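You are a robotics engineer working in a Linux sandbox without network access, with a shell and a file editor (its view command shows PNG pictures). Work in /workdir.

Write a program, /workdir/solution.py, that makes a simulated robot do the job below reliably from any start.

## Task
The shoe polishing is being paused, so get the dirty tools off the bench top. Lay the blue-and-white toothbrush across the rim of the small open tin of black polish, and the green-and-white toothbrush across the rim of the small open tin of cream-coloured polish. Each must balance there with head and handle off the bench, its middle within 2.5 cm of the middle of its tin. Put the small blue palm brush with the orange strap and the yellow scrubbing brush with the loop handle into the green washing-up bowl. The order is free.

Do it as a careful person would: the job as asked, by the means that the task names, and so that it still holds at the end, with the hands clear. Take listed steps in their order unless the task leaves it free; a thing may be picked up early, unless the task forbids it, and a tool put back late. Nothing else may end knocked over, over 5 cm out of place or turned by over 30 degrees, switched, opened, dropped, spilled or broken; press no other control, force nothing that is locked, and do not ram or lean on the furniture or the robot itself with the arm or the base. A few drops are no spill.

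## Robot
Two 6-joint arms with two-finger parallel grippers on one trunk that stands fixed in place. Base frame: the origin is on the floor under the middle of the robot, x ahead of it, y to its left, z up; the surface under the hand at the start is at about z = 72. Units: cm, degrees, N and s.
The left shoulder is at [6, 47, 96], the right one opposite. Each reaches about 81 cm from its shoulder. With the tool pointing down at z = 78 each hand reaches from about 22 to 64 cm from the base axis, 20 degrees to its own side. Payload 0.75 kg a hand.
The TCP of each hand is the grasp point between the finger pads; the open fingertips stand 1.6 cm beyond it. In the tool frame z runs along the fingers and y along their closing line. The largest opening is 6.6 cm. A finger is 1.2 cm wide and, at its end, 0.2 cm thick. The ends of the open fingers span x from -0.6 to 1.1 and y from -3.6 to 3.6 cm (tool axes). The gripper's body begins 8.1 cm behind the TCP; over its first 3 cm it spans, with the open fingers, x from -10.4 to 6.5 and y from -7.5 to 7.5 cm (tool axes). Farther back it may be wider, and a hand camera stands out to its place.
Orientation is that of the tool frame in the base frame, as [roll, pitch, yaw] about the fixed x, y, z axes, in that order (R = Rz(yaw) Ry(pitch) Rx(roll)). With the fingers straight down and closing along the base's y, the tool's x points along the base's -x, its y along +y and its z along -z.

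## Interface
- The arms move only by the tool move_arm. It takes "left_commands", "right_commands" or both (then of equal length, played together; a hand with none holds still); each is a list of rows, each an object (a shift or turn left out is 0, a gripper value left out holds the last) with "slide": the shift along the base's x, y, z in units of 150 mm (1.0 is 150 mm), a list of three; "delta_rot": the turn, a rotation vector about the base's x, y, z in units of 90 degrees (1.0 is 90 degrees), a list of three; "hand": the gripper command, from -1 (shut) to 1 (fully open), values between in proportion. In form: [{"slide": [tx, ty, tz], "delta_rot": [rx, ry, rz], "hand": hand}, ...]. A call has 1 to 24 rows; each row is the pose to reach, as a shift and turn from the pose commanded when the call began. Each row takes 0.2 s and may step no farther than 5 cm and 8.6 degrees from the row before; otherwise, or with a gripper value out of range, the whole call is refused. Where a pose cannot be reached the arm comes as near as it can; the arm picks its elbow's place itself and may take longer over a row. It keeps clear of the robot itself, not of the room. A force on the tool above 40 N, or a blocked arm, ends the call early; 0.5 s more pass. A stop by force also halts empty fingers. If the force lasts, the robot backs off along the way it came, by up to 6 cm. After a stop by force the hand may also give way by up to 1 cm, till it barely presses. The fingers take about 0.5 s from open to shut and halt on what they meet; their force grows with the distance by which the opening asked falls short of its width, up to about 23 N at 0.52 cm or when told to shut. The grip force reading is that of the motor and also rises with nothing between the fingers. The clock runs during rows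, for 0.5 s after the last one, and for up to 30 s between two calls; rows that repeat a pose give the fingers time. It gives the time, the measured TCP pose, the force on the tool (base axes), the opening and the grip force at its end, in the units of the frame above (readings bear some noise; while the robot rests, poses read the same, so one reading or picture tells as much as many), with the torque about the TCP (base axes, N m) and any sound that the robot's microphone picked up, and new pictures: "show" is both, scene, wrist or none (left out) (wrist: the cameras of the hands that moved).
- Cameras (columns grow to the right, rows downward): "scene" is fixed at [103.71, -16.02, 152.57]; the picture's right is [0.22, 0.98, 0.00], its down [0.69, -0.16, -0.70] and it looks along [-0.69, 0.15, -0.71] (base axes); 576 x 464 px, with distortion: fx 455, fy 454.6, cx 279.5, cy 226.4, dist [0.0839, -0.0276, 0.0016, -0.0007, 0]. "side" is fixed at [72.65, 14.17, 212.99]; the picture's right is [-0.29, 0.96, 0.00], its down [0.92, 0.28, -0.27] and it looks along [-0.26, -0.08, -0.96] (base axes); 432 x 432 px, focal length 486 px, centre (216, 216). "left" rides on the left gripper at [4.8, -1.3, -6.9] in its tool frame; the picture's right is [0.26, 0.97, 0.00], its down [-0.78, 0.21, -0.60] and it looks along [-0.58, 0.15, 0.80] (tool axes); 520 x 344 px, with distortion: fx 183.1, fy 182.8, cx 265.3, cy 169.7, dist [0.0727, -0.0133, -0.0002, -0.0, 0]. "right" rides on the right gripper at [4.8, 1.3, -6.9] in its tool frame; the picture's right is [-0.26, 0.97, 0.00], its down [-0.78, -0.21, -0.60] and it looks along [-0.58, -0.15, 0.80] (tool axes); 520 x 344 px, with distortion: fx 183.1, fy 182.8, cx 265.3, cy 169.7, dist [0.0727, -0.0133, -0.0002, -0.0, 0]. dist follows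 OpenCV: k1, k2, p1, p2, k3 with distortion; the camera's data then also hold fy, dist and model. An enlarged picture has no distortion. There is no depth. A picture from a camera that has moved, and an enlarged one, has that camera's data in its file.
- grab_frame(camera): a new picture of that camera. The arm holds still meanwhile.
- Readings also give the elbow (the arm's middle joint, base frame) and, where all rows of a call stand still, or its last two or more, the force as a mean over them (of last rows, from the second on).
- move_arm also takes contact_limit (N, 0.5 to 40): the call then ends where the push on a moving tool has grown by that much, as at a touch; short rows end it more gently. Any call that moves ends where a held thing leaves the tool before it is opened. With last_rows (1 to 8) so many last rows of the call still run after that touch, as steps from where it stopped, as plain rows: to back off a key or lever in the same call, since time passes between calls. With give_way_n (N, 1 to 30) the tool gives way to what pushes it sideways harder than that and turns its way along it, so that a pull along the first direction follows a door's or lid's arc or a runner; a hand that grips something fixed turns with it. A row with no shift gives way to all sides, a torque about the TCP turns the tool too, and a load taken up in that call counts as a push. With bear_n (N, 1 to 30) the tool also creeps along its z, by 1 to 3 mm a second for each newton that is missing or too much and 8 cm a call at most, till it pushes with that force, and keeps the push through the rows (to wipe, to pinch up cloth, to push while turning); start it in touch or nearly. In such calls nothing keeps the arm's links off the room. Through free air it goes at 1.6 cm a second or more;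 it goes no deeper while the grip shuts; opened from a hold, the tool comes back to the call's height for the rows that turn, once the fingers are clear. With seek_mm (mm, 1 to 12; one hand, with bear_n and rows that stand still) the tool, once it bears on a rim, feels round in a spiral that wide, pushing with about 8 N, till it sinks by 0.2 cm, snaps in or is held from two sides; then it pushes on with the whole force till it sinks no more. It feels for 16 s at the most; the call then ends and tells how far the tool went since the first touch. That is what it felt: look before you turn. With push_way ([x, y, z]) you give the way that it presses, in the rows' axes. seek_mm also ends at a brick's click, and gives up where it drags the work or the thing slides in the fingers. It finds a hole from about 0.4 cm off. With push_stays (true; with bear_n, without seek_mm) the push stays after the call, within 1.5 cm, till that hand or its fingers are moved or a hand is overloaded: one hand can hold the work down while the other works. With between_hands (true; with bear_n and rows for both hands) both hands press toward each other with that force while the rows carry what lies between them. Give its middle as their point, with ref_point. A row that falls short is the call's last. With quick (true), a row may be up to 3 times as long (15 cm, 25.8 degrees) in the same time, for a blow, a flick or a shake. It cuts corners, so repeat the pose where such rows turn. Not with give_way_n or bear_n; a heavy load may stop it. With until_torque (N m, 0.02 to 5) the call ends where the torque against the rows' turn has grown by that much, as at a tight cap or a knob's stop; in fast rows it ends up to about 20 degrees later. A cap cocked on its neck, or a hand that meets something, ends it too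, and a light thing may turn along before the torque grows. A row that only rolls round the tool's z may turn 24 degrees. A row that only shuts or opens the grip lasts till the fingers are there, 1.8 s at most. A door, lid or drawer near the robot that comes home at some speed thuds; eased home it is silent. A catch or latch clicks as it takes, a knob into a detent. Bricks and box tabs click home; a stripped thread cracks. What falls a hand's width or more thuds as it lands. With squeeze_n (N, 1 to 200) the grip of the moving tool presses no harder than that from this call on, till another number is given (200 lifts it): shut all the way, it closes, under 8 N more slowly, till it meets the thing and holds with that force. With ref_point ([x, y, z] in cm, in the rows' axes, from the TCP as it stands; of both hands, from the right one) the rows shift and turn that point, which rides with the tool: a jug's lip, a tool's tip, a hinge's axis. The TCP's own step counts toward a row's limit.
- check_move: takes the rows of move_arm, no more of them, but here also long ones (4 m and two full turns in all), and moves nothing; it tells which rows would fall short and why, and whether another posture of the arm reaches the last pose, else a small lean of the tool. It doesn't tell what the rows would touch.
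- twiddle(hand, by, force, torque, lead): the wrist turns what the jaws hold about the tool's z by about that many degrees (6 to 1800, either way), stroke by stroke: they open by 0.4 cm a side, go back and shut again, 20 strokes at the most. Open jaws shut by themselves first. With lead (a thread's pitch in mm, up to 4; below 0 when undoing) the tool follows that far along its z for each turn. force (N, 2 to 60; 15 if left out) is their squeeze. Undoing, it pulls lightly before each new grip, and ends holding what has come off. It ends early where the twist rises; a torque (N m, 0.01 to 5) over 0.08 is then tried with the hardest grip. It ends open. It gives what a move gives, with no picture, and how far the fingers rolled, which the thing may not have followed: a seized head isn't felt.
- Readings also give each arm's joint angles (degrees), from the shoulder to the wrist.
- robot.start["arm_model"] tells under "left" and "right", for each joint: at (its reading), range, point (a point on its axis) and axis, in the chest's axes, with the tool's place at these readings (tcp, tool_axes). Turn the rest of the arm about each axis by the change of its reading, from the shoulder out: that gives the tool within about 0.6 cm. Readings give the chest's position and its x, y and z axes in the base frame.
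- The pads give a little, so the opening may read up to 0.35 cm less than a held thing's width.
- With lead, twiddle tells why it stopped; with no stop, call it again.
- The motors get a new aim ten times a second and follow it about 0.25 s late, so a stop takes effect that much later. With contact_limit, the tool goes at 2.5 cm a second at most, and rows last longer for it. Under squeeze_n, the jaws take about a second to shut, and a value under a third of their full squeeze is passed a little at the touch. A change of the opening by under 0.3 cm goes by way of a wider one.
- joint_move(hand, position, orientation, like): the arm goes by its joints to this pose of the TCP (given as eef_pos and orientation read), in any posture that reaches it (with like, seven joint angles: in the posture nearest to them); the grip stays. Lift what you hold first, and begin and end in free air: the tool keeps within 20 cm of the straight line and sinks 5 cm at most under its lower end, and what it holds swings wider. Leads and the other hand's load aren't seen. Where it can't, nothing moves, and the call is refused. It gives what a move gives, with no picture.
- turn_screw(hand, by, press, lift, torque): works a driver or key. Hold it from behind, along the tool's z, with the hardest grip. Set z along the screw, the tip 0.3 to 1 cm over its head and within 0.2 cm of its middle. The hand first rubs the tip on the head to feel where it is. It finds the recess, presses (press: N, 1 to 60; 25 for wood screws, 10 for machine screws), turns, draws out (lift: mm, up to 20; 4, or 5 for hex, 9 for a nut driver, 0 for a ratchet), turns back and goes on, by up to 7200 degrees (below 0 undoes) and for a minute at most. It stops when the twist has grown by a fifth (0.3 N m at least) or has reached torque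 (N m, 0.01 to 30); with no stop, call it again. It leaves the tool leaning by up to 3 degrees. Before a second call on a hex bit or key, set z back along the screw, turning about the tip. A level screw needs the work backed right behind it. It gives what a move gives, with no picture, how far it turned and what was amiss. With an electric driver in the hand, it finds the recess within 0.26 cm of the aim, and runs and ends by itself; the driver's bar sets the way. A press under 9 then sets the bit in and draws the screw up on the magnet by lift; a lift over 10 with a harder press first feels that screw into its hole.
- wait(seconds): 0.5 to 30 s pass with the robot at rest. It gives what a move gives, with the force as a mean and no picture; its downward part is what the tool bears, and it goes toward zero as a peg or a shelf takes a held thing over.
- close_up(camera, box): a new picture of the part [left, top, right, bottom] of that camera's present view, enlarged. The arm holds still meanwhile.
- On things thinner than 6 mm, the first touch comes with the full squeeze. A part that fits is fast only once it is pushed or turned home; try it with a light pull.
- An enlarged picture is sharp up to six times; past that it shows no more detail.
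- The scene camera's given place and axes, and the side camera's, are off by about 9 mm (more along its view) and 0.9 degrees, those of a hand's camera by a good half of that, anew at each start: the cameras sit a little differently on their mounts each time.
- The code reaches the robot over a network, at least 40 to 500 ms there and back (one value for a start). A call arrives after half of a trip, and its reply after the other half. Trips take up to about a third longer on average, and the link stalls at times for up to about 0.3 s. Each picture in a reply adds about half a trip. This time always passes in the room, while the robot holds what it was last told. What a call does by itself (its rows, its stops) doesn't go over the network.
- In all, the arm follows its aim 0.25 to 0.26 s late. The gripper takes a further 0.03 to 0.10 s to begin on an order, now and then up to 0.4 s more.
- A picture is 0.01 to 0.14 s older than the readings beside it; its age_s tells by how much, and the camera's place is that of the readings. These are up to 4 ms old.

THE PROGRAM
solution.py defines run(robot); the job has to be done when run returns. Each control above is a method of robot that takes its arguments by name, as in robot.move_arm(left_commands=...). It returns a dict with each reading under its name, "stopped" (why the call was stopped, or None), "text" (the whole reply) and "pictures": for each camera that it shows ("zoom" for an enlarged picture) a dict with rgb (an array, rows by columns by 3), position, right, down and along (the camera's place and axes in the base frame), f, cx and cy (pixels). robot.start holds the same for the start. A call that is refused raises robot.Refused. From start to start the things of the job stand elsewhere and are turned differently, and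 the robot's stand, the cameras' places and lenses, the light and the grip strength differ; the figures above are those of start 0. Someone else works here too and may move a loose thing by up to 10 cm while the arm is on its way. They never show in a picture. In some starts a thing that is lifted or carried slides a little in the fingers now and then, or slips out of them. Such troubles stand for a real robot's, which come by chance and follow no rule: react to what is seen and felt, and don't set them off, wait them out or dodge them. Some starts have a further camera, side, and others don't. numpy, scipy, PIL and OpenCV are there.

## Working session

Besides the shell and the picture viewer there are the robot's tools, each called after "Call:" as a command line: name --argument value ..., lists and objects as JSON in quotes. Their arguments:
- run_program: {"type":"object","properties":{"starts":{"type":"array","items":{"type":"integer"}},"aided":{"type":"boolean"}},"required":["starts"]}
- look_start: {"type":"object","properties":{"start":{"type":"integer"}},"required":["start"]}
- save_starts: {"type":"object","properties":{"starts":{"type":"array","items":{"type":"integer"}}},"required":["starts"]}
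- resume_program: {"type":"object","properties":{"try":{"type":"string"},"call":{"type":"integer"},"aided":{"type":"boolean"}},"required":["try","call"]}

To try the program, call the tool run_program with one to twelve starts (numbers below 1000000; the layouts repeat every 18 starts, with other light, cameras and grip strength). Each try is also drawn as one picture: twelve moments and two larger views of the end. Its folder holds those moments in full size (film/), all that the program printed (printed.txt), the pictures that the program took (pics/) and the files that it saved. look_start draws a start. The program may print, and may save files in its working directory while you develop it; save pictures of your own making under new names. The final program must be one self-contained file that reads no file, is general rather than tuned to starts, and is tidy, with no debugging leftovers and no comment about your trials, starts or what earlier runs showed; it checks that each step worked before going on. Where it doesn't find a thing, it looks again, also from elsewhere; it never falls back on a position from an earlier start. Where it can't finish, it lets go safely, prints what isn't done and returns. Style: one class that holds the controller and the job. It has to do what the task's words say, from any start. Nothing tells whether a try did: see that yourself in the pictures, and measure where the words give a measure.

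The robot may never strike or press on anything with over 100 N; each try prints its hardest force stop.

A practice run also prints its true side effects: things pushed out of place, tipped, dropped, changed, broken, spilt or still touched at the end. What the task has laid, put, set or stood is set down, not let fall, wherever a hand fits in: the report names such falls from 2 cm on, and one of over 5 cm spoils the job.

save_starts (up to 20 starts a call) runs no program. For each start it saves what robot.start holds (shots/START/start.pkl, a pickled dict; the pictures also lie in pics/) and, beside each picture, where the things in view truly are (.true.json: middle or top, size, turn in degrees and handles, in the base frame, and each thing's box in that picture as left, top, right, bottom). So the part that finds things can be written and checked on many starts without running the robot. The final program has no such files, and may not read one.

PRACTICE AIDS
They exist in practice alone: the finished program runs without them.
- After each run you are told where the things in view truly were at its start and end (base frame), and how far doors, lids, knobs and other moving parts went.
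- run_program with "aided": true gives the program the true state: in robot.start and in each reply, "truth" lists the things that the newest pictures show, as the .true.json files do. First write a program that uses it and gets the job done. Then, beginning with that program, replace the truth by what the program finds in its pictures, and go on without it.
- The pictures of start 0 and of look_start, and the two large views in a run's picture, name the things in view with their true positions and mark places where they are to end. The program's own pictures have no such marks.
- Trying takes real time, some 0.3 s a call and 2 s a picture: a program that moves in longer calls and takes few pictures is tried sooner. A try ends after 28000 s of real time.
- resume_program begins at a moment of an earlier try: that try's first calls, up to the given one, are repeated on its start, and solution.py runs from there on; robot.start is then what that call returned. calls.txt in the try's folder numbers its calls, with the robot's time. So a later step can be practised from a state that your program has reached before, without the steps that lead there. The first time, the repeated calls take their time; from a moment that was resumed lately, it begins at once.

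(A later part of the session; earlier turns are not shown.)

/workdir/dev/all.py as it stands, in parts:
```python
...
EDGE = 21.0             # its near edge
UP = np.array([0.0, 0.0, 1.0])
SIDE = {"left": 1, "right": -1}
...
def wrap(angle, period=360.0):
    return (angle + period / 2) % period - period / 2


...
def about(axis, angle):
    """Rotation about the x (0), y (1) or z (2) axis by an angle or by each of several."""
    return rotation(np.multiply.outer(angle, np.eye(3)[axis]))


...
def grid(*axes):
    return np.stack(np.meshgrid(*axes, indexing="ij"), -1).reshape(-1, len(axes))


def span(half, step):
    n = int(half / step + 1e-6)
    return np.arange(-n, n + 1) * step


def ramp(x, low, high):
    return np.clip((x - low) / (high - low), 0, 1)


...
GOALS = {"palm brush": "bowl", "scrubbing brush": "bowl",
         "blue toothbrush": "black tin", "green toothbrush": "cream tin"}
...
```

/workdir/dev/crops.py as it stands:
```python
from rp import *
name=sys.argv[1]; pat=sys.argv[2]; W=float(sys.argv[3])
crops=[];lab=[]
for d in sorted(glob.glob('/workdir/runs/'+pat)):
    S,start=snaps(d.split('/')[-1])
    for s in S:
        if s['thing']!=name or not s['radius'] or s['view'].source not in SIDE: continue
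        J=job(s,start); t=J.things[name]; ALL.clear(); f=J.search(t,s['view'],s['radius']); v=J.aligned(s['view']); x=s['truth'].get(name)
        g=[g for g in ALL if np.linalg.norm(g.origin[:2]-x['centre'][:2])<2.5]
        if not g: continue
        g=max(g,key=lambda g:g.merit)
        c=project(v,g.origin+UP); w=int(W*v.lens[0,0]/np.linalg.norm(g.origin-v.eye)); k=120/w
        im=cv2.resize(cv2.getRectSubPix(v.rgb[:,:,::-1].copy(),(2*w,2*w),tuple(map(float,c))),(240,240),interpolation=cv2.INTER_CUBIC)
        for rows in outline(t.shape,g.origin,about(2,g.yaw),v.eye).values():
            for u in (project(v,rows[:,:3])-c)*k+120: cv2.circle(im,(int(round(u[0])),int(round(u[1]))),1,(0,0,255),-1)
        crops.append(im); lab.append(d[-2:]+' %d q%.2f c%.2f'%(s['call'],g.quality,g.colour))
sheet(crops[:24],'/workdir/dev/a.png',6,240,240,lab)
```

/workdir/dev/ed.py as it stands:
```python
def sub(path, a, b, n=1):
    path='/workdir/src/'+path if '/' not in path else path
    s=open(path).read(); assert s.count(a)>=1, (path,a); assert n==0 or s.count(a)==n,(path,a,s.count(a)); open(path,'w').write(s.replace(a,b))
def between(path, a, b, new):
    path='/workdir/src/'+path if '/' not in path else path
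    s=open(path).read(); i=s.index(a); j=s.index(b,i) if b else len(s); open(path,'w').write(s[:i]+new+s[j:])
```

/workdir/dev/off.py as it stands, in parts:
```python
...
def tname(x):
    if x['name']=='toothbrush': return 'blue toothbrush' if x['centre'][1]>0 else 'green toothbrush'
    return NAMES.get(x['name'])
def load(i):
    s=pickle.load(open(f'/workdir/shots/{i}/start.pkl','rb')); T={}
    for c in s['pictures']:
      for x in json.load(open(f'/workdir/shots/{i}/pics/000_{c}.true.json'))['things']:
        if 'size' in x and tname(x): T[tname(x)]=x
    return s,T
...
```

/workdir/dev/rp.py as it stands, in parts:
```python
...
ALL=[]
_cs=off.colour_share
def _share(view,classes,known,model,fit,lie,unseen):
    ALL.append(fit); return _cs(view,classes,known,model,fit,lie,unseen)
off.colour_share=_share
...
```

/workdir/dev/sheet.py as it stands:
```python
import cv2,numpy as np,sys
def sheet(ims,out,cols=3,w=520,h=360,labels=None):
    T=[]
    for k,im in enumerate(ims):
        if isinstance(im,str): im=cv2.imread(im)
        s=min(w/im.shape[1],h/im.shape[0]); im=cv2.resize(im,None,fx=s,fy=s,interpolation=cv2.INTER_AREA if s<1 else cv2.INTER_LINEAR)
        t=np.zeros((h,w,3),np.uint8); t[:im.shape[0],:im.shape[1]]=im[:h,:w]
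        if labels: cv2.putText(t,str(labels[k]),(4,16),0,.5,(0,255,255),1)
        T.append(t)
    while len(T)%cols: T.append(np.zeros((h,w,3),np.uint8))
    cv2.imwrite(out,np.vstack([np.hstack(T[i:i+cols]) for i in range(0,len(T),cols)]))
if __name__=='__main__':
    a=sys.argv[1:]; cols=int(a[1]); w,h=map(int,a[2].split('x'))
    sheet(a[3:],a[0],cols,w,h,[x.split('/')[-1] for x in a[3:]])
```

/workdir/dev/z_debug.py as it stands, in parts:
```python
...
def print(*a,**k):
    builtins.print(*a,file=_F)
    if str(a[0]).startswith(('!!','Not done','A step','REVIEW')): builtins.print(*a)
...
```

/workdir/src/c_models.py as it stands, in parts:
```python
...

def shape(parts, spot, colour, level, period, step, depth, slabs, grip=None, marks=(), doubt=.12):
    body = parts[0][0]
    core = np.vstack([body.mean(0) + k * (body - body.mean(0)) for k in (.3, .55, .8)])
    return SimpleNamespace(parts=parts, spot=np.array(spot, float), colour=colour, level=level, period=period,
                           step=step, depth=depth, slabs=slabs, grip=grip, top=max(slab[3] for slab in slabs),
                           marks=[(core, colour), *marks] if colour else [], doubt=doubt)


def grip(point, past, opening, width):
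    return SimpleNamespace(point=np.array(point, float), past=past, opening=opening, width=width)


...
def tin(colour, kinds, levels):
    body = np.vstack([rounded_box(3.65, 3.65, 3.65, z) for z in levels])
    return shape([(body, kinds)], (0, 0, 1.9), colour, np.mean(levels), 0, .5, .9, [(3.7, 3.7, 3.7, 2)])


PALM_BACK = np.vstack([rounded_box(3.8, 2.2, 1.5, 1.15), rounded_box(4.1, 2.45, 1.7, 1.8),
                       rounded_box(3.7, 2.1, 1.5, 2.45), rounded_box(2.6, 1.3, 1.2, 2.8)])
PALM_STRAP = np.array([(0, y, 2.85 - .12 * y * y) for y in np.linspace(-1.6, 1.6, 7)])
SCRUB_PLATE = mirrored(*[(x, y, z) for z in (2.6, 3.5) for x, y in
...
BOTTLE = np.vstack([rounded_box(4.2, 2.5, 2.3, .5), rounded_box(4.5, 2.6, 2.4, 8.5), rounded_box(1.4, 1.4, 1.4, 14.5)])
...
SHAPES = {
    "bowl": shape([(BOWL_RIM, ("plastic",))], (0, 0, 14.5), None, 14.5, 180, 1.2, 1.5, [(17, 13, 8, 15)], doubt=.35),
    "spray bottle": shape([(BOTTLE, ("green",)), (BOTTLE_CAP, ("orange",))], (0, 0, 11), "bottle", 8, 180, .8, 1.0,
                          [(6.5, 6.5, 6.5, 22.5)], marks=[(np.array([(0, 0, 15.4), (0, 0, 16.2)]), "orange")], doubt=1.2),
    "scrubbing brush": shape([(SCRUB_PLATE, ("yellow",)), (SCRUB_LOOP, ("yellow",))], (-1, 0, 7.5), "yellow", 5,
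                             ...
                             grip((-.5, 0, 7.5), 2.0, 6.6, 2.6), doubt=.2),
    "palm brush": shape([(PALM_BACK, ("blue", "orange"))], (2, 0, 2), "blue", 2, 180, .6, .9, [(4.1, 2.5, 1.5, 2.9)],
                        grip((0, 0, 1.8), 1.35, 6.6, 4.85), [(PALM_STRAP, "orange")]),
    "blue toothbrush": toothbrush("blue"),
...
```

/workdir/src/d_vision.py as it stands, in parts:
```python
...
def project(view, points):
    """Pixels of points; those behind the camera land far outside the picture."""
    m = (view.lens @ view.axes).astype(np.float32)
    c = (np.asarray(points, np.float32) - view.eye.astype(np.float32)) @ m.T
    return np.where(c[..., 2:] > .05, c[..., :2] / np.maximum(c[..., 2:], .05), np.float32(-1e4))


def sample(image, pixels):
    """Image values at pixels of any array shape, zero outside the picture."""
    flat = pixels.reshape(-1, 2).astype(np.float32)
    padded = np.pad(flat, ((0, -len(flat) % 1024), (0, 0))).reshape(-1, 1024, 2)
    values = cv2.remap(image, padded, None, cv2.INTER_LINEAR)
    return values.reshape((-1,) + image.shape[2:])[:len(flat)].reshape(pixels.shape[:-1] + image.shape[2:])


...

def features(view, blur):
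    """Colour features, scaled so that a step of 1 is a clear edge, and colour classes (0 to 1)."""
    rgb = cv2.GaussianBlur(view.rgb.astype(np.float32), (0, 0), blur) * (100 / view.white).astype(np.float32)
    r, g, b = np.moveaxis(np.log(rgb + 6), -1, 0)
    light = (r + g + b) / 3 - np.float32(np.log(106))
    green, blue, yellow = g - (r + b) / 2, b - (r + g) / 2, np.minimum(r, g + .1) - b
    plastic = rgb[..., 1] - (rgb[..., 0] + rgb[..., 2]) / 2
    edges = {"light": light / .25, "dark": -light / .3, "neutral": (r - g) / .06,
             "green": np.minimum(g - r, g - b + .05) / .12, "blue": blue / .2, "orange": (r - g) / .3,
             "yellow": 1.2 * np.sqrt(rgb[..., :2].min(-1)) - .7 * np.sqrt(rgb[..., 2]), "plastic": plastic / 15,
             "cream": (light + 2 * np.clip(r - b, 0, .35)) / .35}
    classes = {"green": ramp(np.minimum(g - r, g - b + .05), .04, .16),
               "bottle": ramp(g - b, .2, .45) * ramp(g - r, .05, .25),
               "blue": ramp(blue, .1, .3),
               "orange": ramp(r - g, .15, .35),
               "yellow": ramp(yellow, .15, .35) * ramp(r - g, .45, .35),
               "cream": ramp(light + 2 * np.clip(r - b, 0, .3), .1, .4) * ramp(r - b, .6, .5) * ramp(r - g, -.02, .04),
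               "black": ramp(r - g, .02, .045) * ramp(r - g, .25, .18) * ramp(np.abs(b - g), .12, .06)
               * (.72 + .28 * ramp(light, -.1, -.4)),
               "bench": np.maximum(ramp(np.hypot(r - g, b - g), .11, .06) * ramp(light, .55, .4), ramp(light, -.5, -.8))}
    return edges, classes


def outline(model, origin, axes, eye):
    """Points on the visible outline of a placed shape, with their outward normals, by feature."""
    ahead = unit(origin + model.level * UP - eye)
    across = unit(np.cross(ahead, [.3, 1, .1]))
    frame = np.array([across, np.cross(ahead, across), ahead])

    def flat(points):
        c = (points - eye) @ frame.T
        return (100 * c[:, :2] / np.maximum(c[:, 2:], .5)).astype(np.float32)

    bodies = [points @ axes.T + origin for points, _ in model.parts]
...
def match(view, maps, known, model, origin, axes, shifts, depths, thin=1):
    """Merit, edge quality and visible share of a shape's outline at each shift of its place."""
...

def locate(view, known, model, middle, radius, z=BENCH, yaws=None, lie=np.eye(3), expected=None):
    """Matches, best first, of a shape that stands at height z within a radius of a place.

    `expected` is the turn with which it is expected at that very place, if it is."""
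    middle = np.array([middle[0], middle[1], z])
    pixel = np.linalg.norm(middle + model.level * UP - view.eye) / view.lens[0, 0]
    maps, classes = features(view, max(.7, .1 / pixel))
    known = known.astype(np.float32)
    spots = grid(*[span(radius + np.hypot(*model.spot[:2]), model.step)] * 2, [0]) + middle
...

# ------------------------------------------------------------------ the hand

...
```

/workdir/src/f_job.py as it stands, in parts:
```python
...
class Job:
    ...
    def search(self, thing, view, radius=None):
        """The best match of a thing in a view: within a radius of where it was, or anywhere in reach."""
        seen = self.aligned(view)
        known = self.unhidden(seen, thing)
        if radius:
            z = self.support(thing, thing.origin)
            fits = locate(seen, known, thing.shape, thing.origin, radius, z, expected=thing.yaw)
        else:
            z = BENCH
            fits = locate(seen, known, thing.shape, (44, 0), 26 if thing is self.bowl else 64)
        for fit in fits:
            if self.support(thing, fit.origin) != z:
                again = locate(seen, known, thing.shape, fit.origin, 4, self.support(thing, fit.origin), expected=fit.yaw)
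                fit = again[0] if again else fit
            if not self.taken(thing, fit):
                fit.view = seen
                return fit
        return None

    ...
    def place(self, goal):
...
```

```bash
cd /workdir/dev && python3 - <<'EOF'
from ed import *
between('d_vision.py','def features(view, blur):','def outline(','''def features(view, blur):
    """Colour features, scaled so that a step of 1 is a clear edge, and colour classes (0 to 1)."""
    rgb = cv2.GaussianBlur(view.rgb.astype(np.float32), (0, 0), blur) * (100 / view.white).astype(np.float32)
    r, g, b = np.moveaxis(np.log(rgb + 6), -1, 0)
    excess = 1.5 * (rgb - rgb.mean(-1, keepdims=True))
    light = (r + g + b) / 3 - np.float32(np.log(106))
    green, blue, yellow = np.minimum(g - r, g - b + .05), b - (r + g) / 2, np.minimum(r, g + .1) - b
    edges = {"light": light / .25,
             "dark": -light / .3,
             "neutral": (r - g) / .06,
             "green": green / .12,
             "very green": excess[..., 1] / 15,
             "blue": blue / .2,
             "very blue": excess[..., 2] / 16,
             "orange": (r - g) / .3,
             "yellow": 1.2 * np.sqrt(rgb[..., :2].min(-1)) - .7 * np.sqrt(rgb[..., 2]),
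             "cream": (light + 2 * np.clip(r - b, 0, .35)) / .35}
    lit_cream = ramp(light + 2 * np.clip(r - b, 0, .3), .1, .4) * ramp(r - g, -.02, .04)
    shaded_cream = ramp(r - b, .22, .32) * ramp(r - g, .04, .08) * ramp(r - g, .26, .2) * ramp(light, -1.3, -1)
    classes = {"green": ramp(green, .04, .16),
               "bottle": ramp(g - b, .2, .45) * ramp(g - r, .05, .25),
               "blue": ramp(blue, .1, .3),
               "orange": ramp(r - g, .15, .35),
               "yellow": ramp(yellow, .15, .35) * ramp(r - g, .45, .35),
               "cream": np.maximum(lit_cream, shaded_cream) * ramp(r - b, .65, .55),
               "black": (ramp(r - g, .02, .045) * ramp(r - g, .25, .18) * ramp(np.abs(b - g), .12, .06)
                         * (.72 + .28 * ramp(light, -.1, -.4))),
               "bench": np.maximum(ramp(np.hypot(r - g, b - g), .11, .06) * ramp(light, .55, .4),
                                   ramp(light, -.5, -.8))}
    return edges, classes


''')
sub('c_models.py','("plastic",)','("very green",)')
between('c_models.py','def shape(','def grip(','''def shape(parts, spot, colour, level, period, step, depth, slabs, grip=None, marks=None, doubt=.12):
    if marks is None:
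        marks = [(core(parts[0][0]), colour)] if colour else []
    return SimpleNamespace(parts=parts, spot=np.array(spot, float), colour=colour, level=level, period=period,
                           step=step, depth=depth, slabs=slabs, grip=grip, marks=marks, doubt=doubt,
                           top=max(slab[3] for slab in slabs))


def core(body):
    return np.vstack([body.mean(0) + k * (body - body.mean(0)) for k in (.3, .55, .8)])


''')
sub('c_models.py','marks=[(np.array([(0, 0, 15.4), (0, 0, 16.2)]), "orange")], doubt=1.2','marks=[(core(BOTTLE), "bottle"), (grid([0], [0], [15.4, 16.2]), "orange")], doubt=1.2')
sub('c_models.py','(PALM_BACK, ("blue", "orange"))','(PALM_BACK, ("very blue", "orange"))')
sub('c_models.py','[(PALM_STRAP, "orange")]','[(PALM_ENDS, "blue"), (PALM_STRAP, "orange")]')
sub('c_models.py','PALM_STRAP = ','PALM_ENDS = grid([-3, -2, 2, 3], span(1.4, .7), [2.4])\nPALM_STRAP = ')
EOF
export OMP_NUM_THREADS=1; python3 crops.py "palm brush" "008_start1[3-9]" 7; python3 reg.py 006 007 008
```

```text
bowl              fixed n318 found 310  med 0.37 p90 0.86 max 4.1  yaw p90 2
scrubbing brush   hand  n 74 found  73  med 0.36 p90 0.94 max 1.5  yaw p90 2
scrubbing brush   fixed n148 found 140  med 0.31 p90 1.41 max 5.4  yaw p90 2
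palm brush        hand  n 92 found  91  med 0.45 p90 1.02 max 2.1  yaw p90 3
palm brush        fixed n142 found 119  med 0.28 p90 1.46 max 4.9  yaw p90 7
blue toothbrush   hand  n 66 found  65  med 0.28 p90 0.51 max 0.8  yaw p90 2
blue toothbrush   fixed n148 found 106  med 0.42 p90 1.46 max 4.2  yaw p90 1
green toothbrush  hand  n 71 found  71  med 0.35 p90 1.38 max 2.9  yaw p90 2
green toothbrush  fixed n149 found  99  med 0.34 p90 1.51 max 4.1  yaw p90 1
black tin         hand  n 21 found  21  med 0.24 p90 1.00 max 1.6  yaw p90 0
black tin         fixed n148 found 106  med 0.52 p90 1.43 max 3.1  yaw p90 0
cream tin         hand  n 31 found  26  med 0.32 p90 1.29 max 1.5  yaw p90 0
cream tin         fixed n202 found 133  med 0.34 p90 1.12 max 4.1  yaw p90 0
006_start3 167 cream tin right 14 None None
007_start10 0 palm brush scene None [-3.99  2.8  -6.98] [0.86 0.7  0.9 ]
007_start10 163 palm brush side 14 [ 0.81 -0.85 39.52] [0.94 0.32 1.  ]
007_start11 155 palm brush scene 14 [  0.06   0.1  -15.02] [0.93 0.79 0.97]
007_start5 0 scrubbing brush scene None [-2.52 -4.78  0.48] [0.9  1.   0.99]
007_start5 154 palm brush scene 14 [ -0.19  -1.22 -34.  ] [0.91 0.38 0.83]
007_start9 8 palm brush left 14 [  0.46   0.94 -14.02] [0.73 1.   0.6 ]
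007_start9 44 palm brush left 14 None None
008_start13 163 cream tin right 14 None None
008_start13 174 cream tin right 14 None None
008_start13 185 cream tin right 14 None None
008_start13 196 cream tin right 14 None None
008_start14 16 palm brush left 14 [ 0.88 -1.85 -3.31] [0.88 1.   0.91]
008_start14 21 palm brush left 14 [ 0.72 -1.74 -2.56] [0.88 1.   0.9 ]
008_start14 26 palm brush left 14 [ 0.85 -1.86 -2.71] [0.88 1.   0.89]
008_start14 31 palm brush left 14 [ 0.81 -1.85 -2.31] [0.88 1.   0.89]
008_start14 36 palm brush left 14 [ 0.86 -1.91 -1.82] [0.87 1.   0.89]
008_start14 41 palm brush left 14 [ 0.86 -1.89 -1.7 ] [0.87 1.   0.89]
008_start14 46 palm brush left 14 [ 0.83 -1.69 -1.94] [0.88 1.   0.9 ]
008_start14 52 scrubbing brush right 14 None None
008_start14 168 green toothbrush right 14 [ 1.9   1.34 -0.44] [0.75 0.92 0.91]
008_start14 173 green toothbrush right 14 [1.27 1.12 0.  ] [0.84 0.7  0.94]
008_start14 209 green toothbrush right 14 [ 2.47  1.43 -0.37] [0.74 0.89 0.81]
008_start14 212 green toothbrush right 14 [1.18 1.23 0.  ] [0.85 0.68 1.  ]
008_start14 214 green toothbrush right 14 [ 2.37  1.74 -0.08] [0.78 0.74 0.84]
008_start14 267 green toothbrush right 14 [ 1.37  0.72 -0.47] [0.79 0.86 1.  ]
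008_start14 269 green toothbrush right 14 [1.77 1.57 0.52] [0.73 0.89 0.91]
008_start16 145 palm brush scene 14 [ 0.22  1.49 59.5 ] [0.89 0.39 0.58]
008_start17 91 black tin left 14 [-0.04  1.61  0.  ] [0.7  0.59 0.63]
008_start17 147 palm brush side 14 [-0.05  0.02 13.  ] [0.92 0.92 0.93]
008_start18 0 scrubbing brush scene None [  -0.27   -1.45 -135.5 ] [0.62 0.81 0.88]
008_start18 80 blue toothbrush left 14 None None
008_start19 143 palm brush scene 14 [-0.2  -0.25 23.02] [0.85 0.74 0.58]
008_start21 0 scrubbing brush scene None [  1.69   3.25 176.5 ] [0.85 0.87 1.  ]
```

View /workdir/dev/a.png

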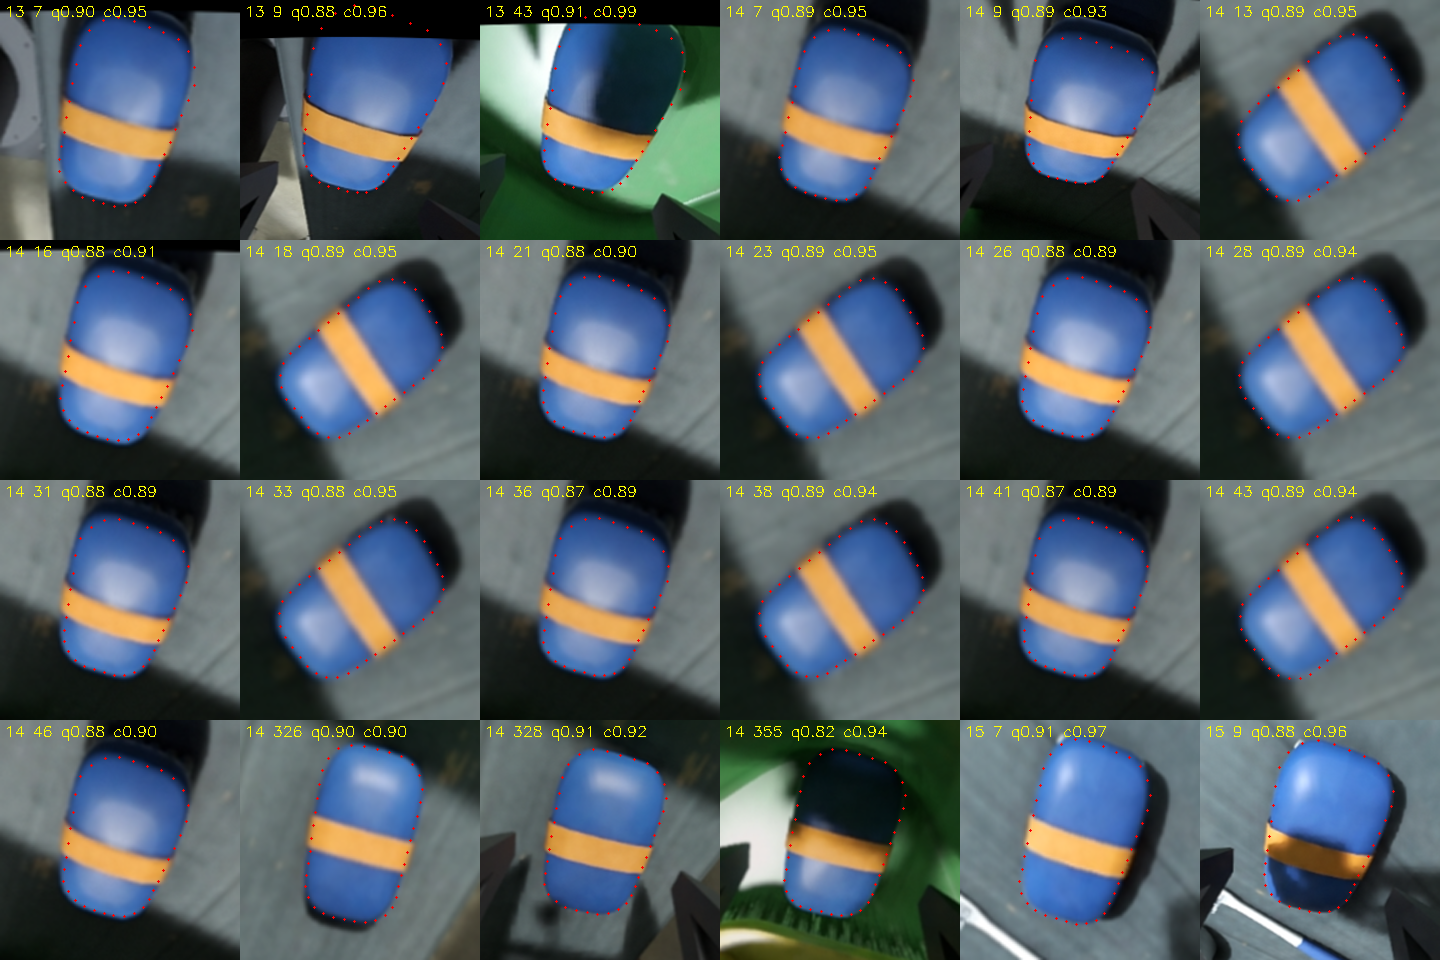

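```bash
cd /workdir/dev && export OMP_NUM_THREADS=1; python3 rp.py 007_start9:8 10 44 006_start3:167 008_start13:163 008_start14:52 008_start17:91 008_start18:80 008_start19:143 | cut -c1-260
```

```text
007_start9 8 palm brush FOUND ['[0.41 0.6 ] -1 q0.85 v1.00 c0.55', '[0.46 0.94] -14 q0.73 v1.00 c0.60', '[0.41 0.99] 12 q0.69 v1.00 c0.63', '[ 1.17 -0.24] 34 q0.52 v1.00 c0.25']
007_start9 10 palm brush FOUND ['[0.55 0.34] -3 q0.87 v1.00 c0.97', '[0.65 0.5 ] -14 q0.74 v1.00 c0.97', '[0.68 0.3 ] 12 q0.67 v1.00 c0.96', '[-0.48 -1.6 ] 86 q0.62 v0.78 c0.29']
007_start9 44 palm brush none ['[0.62 0.56] -2 q0.87 v0.97 c0.51', '[0.57 0.44] 9 q0.76 v0.99 c0.46', '[1.01 1.44] -36 q0.72 v0.80 c0.35', '[ 0.18 -0.59] -44 q0.58 v0.97 c0.31']
006_start3 167 green toothbrush FOUND ['[8.12 7.28] -176 q0.65 v0.65 c1.00', '[2.09 3.63] -2 q0.66 v0.56 c1.00', '[-5.    1.31] -16 q0.75 v0.25 c1.00', '[7.04 6.34] 177 q0.60 v0.53 c0.97']
008_start13 163 cream tin none ['[-0.17  0.25] 0 q0.97 v0.18 c1.00', '[12.42 -5.54] 0 q0.18 v0.38 c0.08']
008_start14 52 scrubbing brush none ['[ -4.56 -10.95] -4 q0.16 v0.71 c0.00', '[ 4.45 -0.83] -51 q0.22 v0.46 c0.80', '[-16.11 -14.54] 144 q0.51 v0.54 c0.50', '[-16.12 -14.82] 144 q0.52 v0.58 c0.51']
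008_start17 91 black tin FOUND ['[-0.04  1.61] 0 q0.70 v0.59 c0.63']
008_start18 80 blue toothbrush none ['[ 4.94 -4.68] 0 q0.10 v0.75 c0.00', '[ 0.19 -1.71] -1 q0.53 v0.35 c0.04', '[ 1.28 -1.5 ] 10 q0.29 v0.33 c0.00', '[-0.23  4.77] -164 q0.29 v0.33 c0.19']
008_start19 143 bowl FOUND ['[-0.21 -0.13] 3 q0.80 v1.00 c1.00', '[-0.2  -0.13] 3 q0.80 v1.00 c1.00', '[-0.24 -0.13] -2 q0.75 v1.00 c1.00', '[ 0.25 -0.31] -17 q0.46 v1.00 c1.00']
```

View /workdir/dev/a.png

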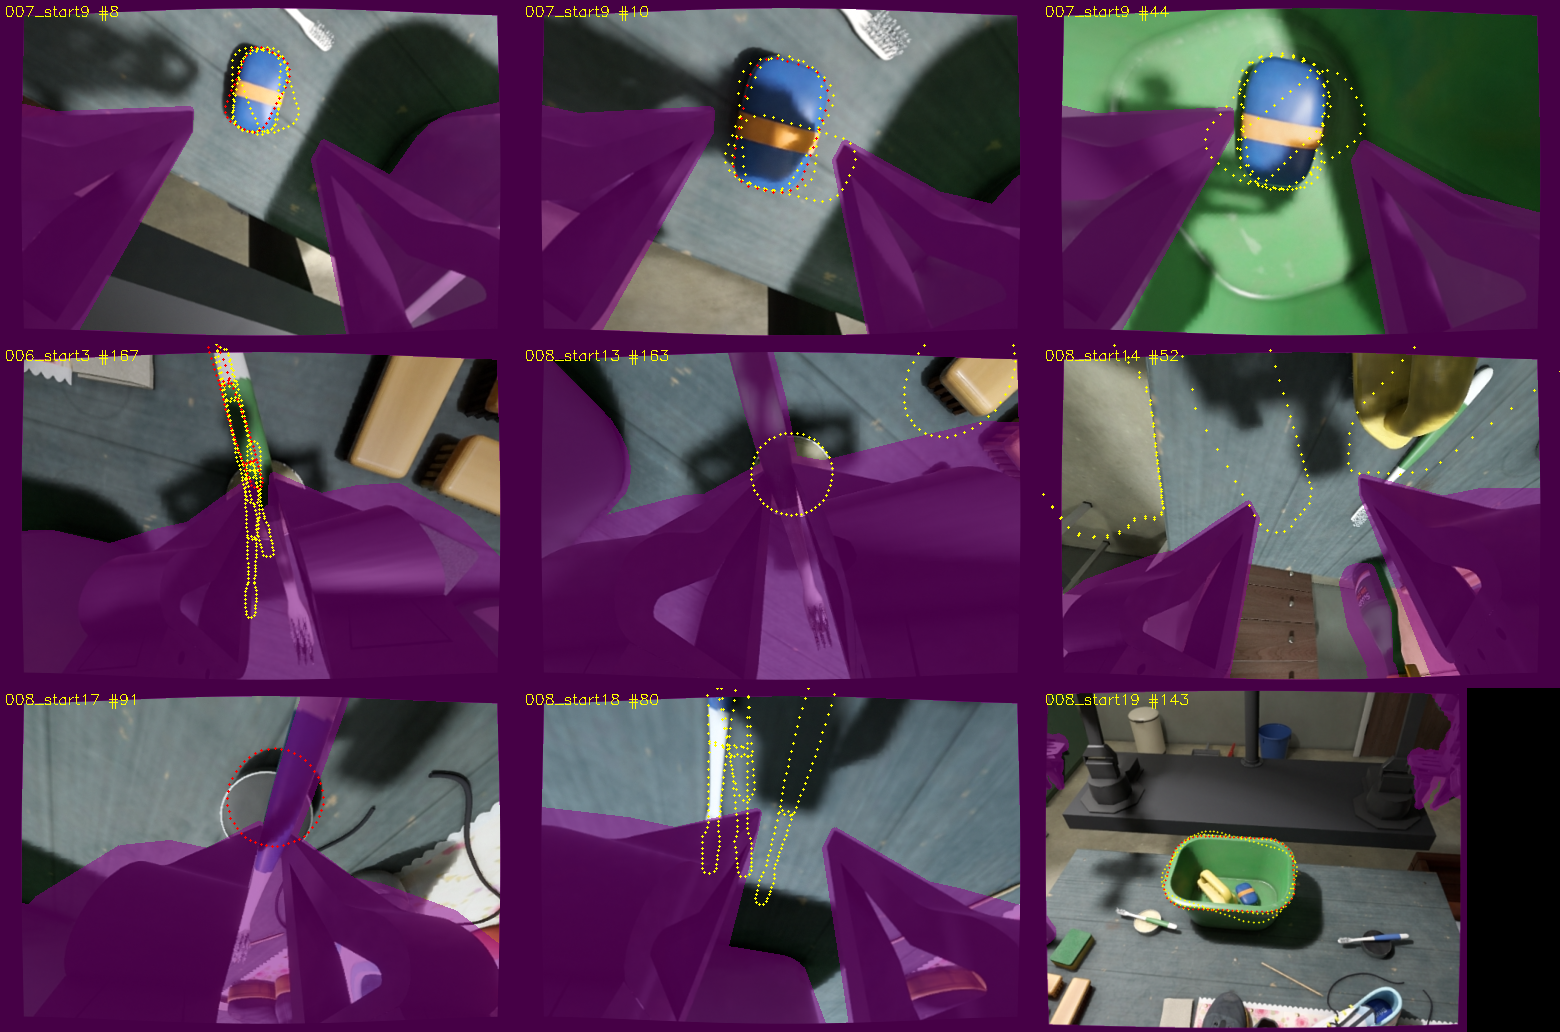

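```bash
cd /workdir/dev && export OMP_NUM_THREADS=1; python3 crops.py "black tin" "00[678]*" 6; cat > fin.py <<'EOF'
from off import *
import glob,re
for pat in sys.argv[1:]:
  for d in sorted(glob.glob(f'/workdir/runs/{pat}*'),key=lambda s:(s.split('_')[0],int(s.split('start')[1]))):
    L,N=pickle.load(open(d+'/log.pkl','rb')); T={}
    for k,(n,kw,r) in enumerate(L):
        for x in r.get('truth') or []:
            if 'centre' in x and tname(x): T[tname(x)]=x
    s=''
    for n in ('blue toothbrush','green toothbrush'):
        e=(np.array(T[GOALS[n]]['centre'])-T[n]['centre'])@about(2,T[n]['yaw']); s+='  %s tilt %2d'%(e[:2],T[n]['tilt'])
    F=max(np.linalg.norm(r[h+'_ft_force']) for n,kw,r in L for h in SIDE if h+'_ft_force' in r)
    print(d.split('/')[-1],s,'F %.0f'%F)
EOF
python3 fin.py 006 007 008
```

```text
006_start1   [-0.38  0.17] tilt  4  [-0.29 -0.06] tilt  4 F 34
006_start2   [-0.09  0.63] tilt  4  [-0.68  0.39] tilt 16 F 31
006_start3   [-0.29  0.06] tilt  4  [-0.64 -0.33] tilt 16 F 32
006_start4   [-0.61  0.6 ] tilt 16  [-0.44 -0.26] tilt  4 F 30
007_start5   [-0.5  0.1] tilt  4  [-0.3  -0.11] tilt  4 F 33
007_start6   [-0.6  0.7] tilt 16  [-0.8  0.3] tilt  4 F 31
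007_start7   [-0.2  0.2] tilt  4  [-0.57  0.36] tilt  4 F 30
007_start8   [-0.7   0.49] tilt  4  [-0.31 -0.05] tilt  4 F 36
007_start9   [-0.79  0.48] tilt  4  [-1.29 -0.32] tilt  4 F 30
007_start10   [-0.77  0.38] tilt  4  [-0.67  0.4 ] tilt  4 F 34
007_start11   [-0.62  0.52] tilt 16  [-0.72  0.05] tilt  4 F 32
007_start12   [-0.67  0.4 ] tilt  4  [-1.04  0.06] tilt  4 F 29
008_start13   [-0.79  0.47] tilt 16  [-8.19 15.38] tilt  0 F 34
008_start14   [-0.14  0.33] tilt  4  [-0.43  0.89] tilt 16 F 34
008_start15   [-0.72  0.08] tilt  4  [-1.   -0.13] tilt  4 F 24
008_start16   [-0.91  0.55] tilt  4  [-0.69  0.2 ] tilt  4 F 28
008_start17   [0.29 0.85] tilt 16  [-0.4 -0.2] tilt  4 F 37
008_start18   [-0.59  0.62] tilt  4  [-0.99  0.38] tilt  4 F 29
008_start19   [-0.55  0.91] tilt  4  [-0.34  0.13] tilt  4 F 30
008_start20   [-0.35  0.97] tilt  4  [-0.23  0.16] tilt  4 F 34
008_start21   [-0.26  0.25] tilt  4  [-0.71  0.16] tilt  4 F 33
008_start22   [-0.7   0.49] tilt  4  [-0.51  0.24] tilt 16 F 32
```

View /workdir/dev/a.png

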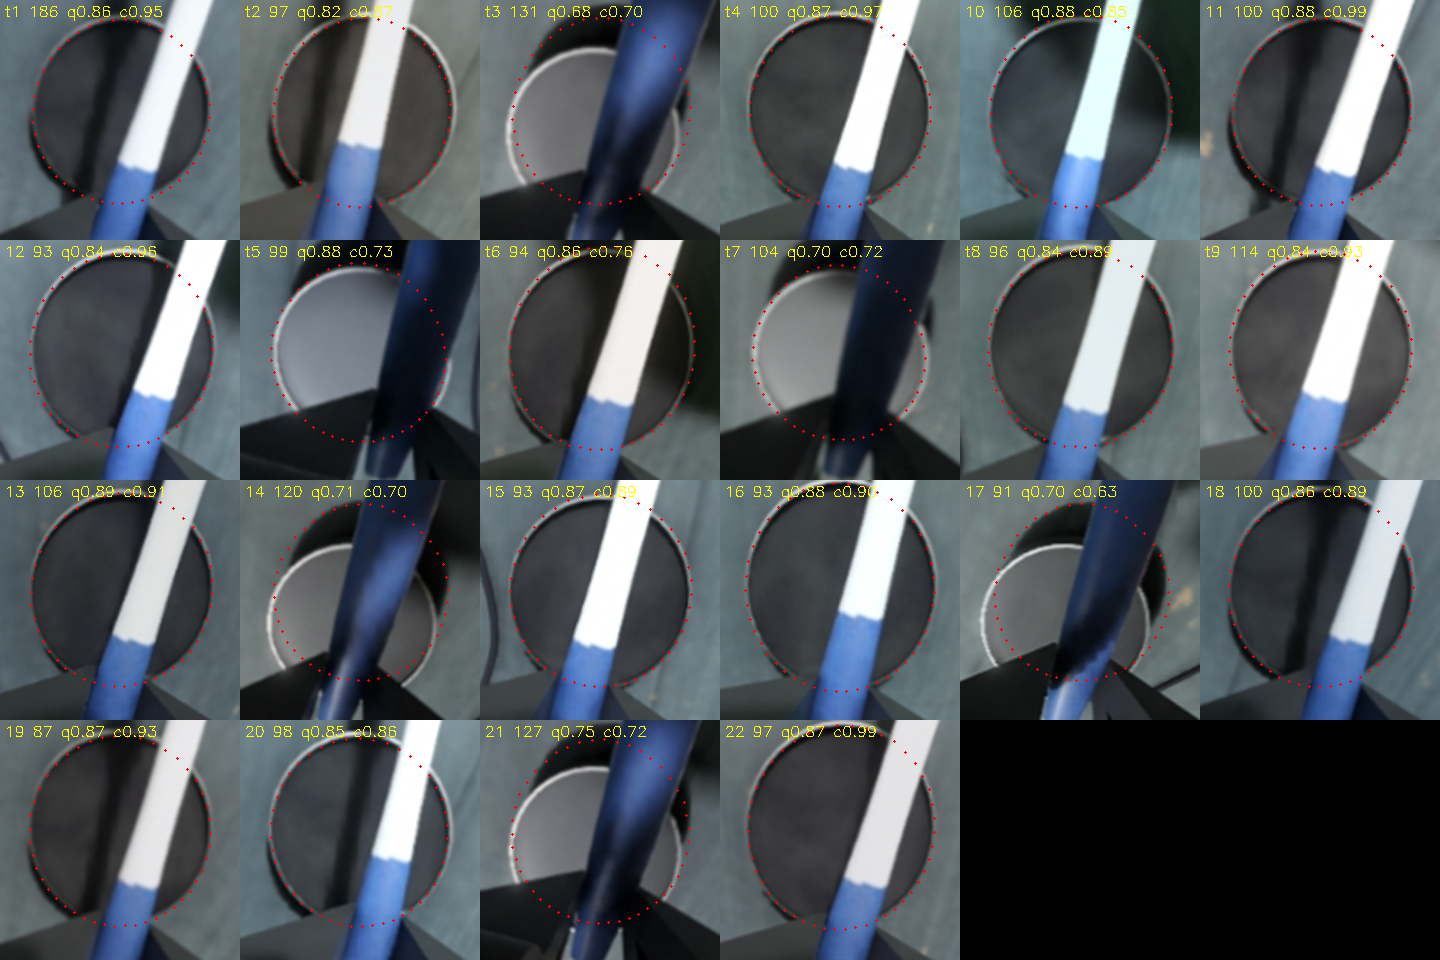

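```bash
cd /workdir/dev && python3 - <<'EOF'
from ed import *
sub('d_vision.py','''               "yellow": ramp(yellow''','''               "warm": ramp(r - b, .15, .4),
               "yellow": ramp(yellow''')
sub('c_models.py','(PALM_STRAP, "orange")','(PALM_STRAP, "warm")')
between('d_vision.py','def locate(','# ------------------------------------------------------------------ the hand','''def locate(view, known, model, middle, radius, z, yaws=None, expected=None):
    """Matches, best first, of a shape that stands at height z within a radius of a place.

    `expected` is the turn with which it is expected at that very place, if it is."""
    middle, near = np.array([middle[0], middle[1], z]), expected is not None
    pixel = np.linalg.norm(middle + model.level * UP - view.eye) / view.lens[0, 0]
    maps, classes = features(view, max(.7, .1 / pixel))
    known = known.astype(np.float32)
    spots = grid(*[span(radius + np.hypot(*model.spot[:2]), model.step)] * 2, [0]) + middle
    if not near:
        spots = spots[(spots[:, 0] > EDGE) & (np.hypot(spots[:, 0] - 6, np.abs(spots[:, 1]) - 47) < 70)]
    if model.colour:
        at = project(view, spots + model.spot[2] * UP)
        hidden = sample(known, at) < .99 if radius < 5 else False
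        spots = spots[(sample(classes[model.colour], at) * sample(known, at) > .5) | hidden]
    rough = []
    for yaw in np.arange(0, model.period or 1, 7.5) if yaws is None else yaws:
        axes = about(2, yaw)
        origins = spots - axes @ model.spot * [1, 1, 0]
        origins = origins[np.linalg.norm(origins - middle, axis=1) <= radius]
        cells = np.floor((origins[:, :2] - middle[:2]) / 30 + .5) @ [1, 100]
        for cell in np.unique(cells):
            group = origins[cells == cell]
            centre = group.mean(0)
            merit = match(view, maps, known, model, centre, axes, group - centre,
                          [max(model.depth, 2 * pixel)], thin=2)[0]
            rough.append((merit.max(), group[merit.argmax()], yaw))
    starts = [(middle, expected)] if near else []
    for _, origin, yaw in sorted(rough, key=lambda r: -r[0]):
        if len(starts) < 4 and all(np.linalg.norm(origin - o) > 1.2 or abs(wrap(yaw - y, model.period or 360)) > 25
                                   for o, y in starts):
            starts.append((origin, yaw))
    fits = [refine(view, maps, known, model, origin, yaw, pixel) for origin, yaw in starts]
    for fit in fits:
        if model.rim is not None and pixel < .12:
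            snap_to_rim(view, maps["light"], known, model.rim, fit, pixel)
        fit.colour = colour_share(view, classes, known, model, fit, unseen=near)
        fit.score = (fit.quality - .45) * fit.colour * fit.visible ** (.5 if near else 1)
        fit.score += .05 * (near and np.linalg.norm(fit.origin - middle) < 1.5)
    return [fit for fit in sorted(fits, key=lambda fit: -fit.score) if fit.score > .09 and fit.quality > .55
            and fit.visible > (.15 if near and fit.quality > .9 else .25) and fit.colour > (.45 if near else .55)]


def refine(view, maps, known, model, origin, yaw, pixel):
    """Climbs to the nearest best match. A large shape may also seem a little nearer or farther."""
    depths = [max(.15, 1.2 * pixel), max(.6 * model.depth, 2 * pixel)]
    z, loose = origin[2], model.step > 1
    for scale in (1, 1, .5, .5, .25, .12):
        ray = origin + model.level * UP - view.eye
        shifts = grid(*[span(2, 1) * scale * model.step * .6] * 2, [0])
        if loose:
            shifts = np.vstack([shifts + k * scale * ray for k in (0, -.02, .02)])
        best = None
        for turn in (0, -4 * scale, 4 * scale) if model.period else (0,):
            merit, quality, visible = match(view, maps, known, model, origin, about(2, yaw + turn), shifts, depths)
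            i = merit.argmax()
            if best is None or merit[i] > best.merit:
                best = SimpleNamespace(origin=origin + shifts[i], yaw=yaw + turn, merit=merit[i],
                                       quality=quality[i], visible=visible[i])
        origin, yaw = best.origin, best.yaw
    ray = origin + model.level * UP - view.eye
    best.origin = origin + ray * (z - origin[2]) / ray[2]
    return best


def snap_to_rim(view, light, known, rim, fit, pixel):
    """Moves a match onto the thin bright line of a metal rim, if that shows."""
    size = 2 * int(.35 / pixel) + 1
    lines = cv2.morphologyEx(light, cv2.MORPH_TOPHAT, cv2.getStructuringElement(cv2.MORPH_ELLIPSE, (size, size)))
    lines = cv2.dilate(np.minimum(lines, 1), np.ones((3, 3))) * known
    shifts = grid(span(2, .1), span(2, .1), [0])
    share = sample(lines, project(view, rim + fit.origin + shifts[:, None])).mean(1)
    fit.share = share.max() / max(fit.visible, .3), shifts[share.argmax()]
    if share.max() > .45 * max(fit.visible, .3):
        fit.origin = fit.origin + shifts[share.argmax()]


def colour_share(view, classes, known, model, fit, unseen):
    """The least share to which the marked places of a matched shape have their colours."""
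    shares = [1.0]
    for points, colour in model.marks:
        at = project(view, points @ about(2, fit.yaw).T + fit.origin)
        visible = sample(known, at) > .99
        shares.append(sample(classes[colour], at)[visible].mean() if visible.any() else unseen)
    return min(shares)


''')
sub('f_job.py','26 if thing is self.bowl else 64)','26 if thing is self.bowl else 64, z)')
sub('c_models.py','grip=None, marks=None, doubt=.12):','grip=None, marks=None, rim=None, doubt=.12):')
sub('c_models.py','marks=marks, doubt=doubt,','marks=marks, rim=rim, doubt=doubt,')
sub('c_models.py','''    return shape([(body, kinds)], (0, 0, 1.9), colour, np.mean(levels), 0, .5, .9, [(3.7, 3.7, 3.7, 2)])''','''    return shape([(body, kinds)], (0, 0, 1.9), colour, np.mean(levels), 0, .5, .9, [(3.7, 3.7, 3.7, 2)],
                 rim=about(2, np.arange(0, 360, 6)) @ [3.6, 0, 2] if colour == "black" else None)''')
sub('/workdir/dev/rp.py','''def _share(view,classes,known,model,fit,lie,unseen):
    ALL.append(fit); return _cs(view,classes,known,model,fit,lie,unseen)''','''def _share(view,classes,known,model,fit,unseen):
    ALL.append(fit); return _cs(view,classes,known,model,fit,unseen)''')
sub('/workdir/dev/crops.py',"' %d q%.2f c%.2f'%(s['call'],g.quality,g.colour))","' %d q%.2f c%.2f r%.2f'%(s['call'],g.quality,g.colour,getattr(g,'share',[0])[0]))")
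EOF
export OMP_NUM_THREADS=1; python3 crops.py "black tin" "00[678]*" 6
```

```text
(no output)
```

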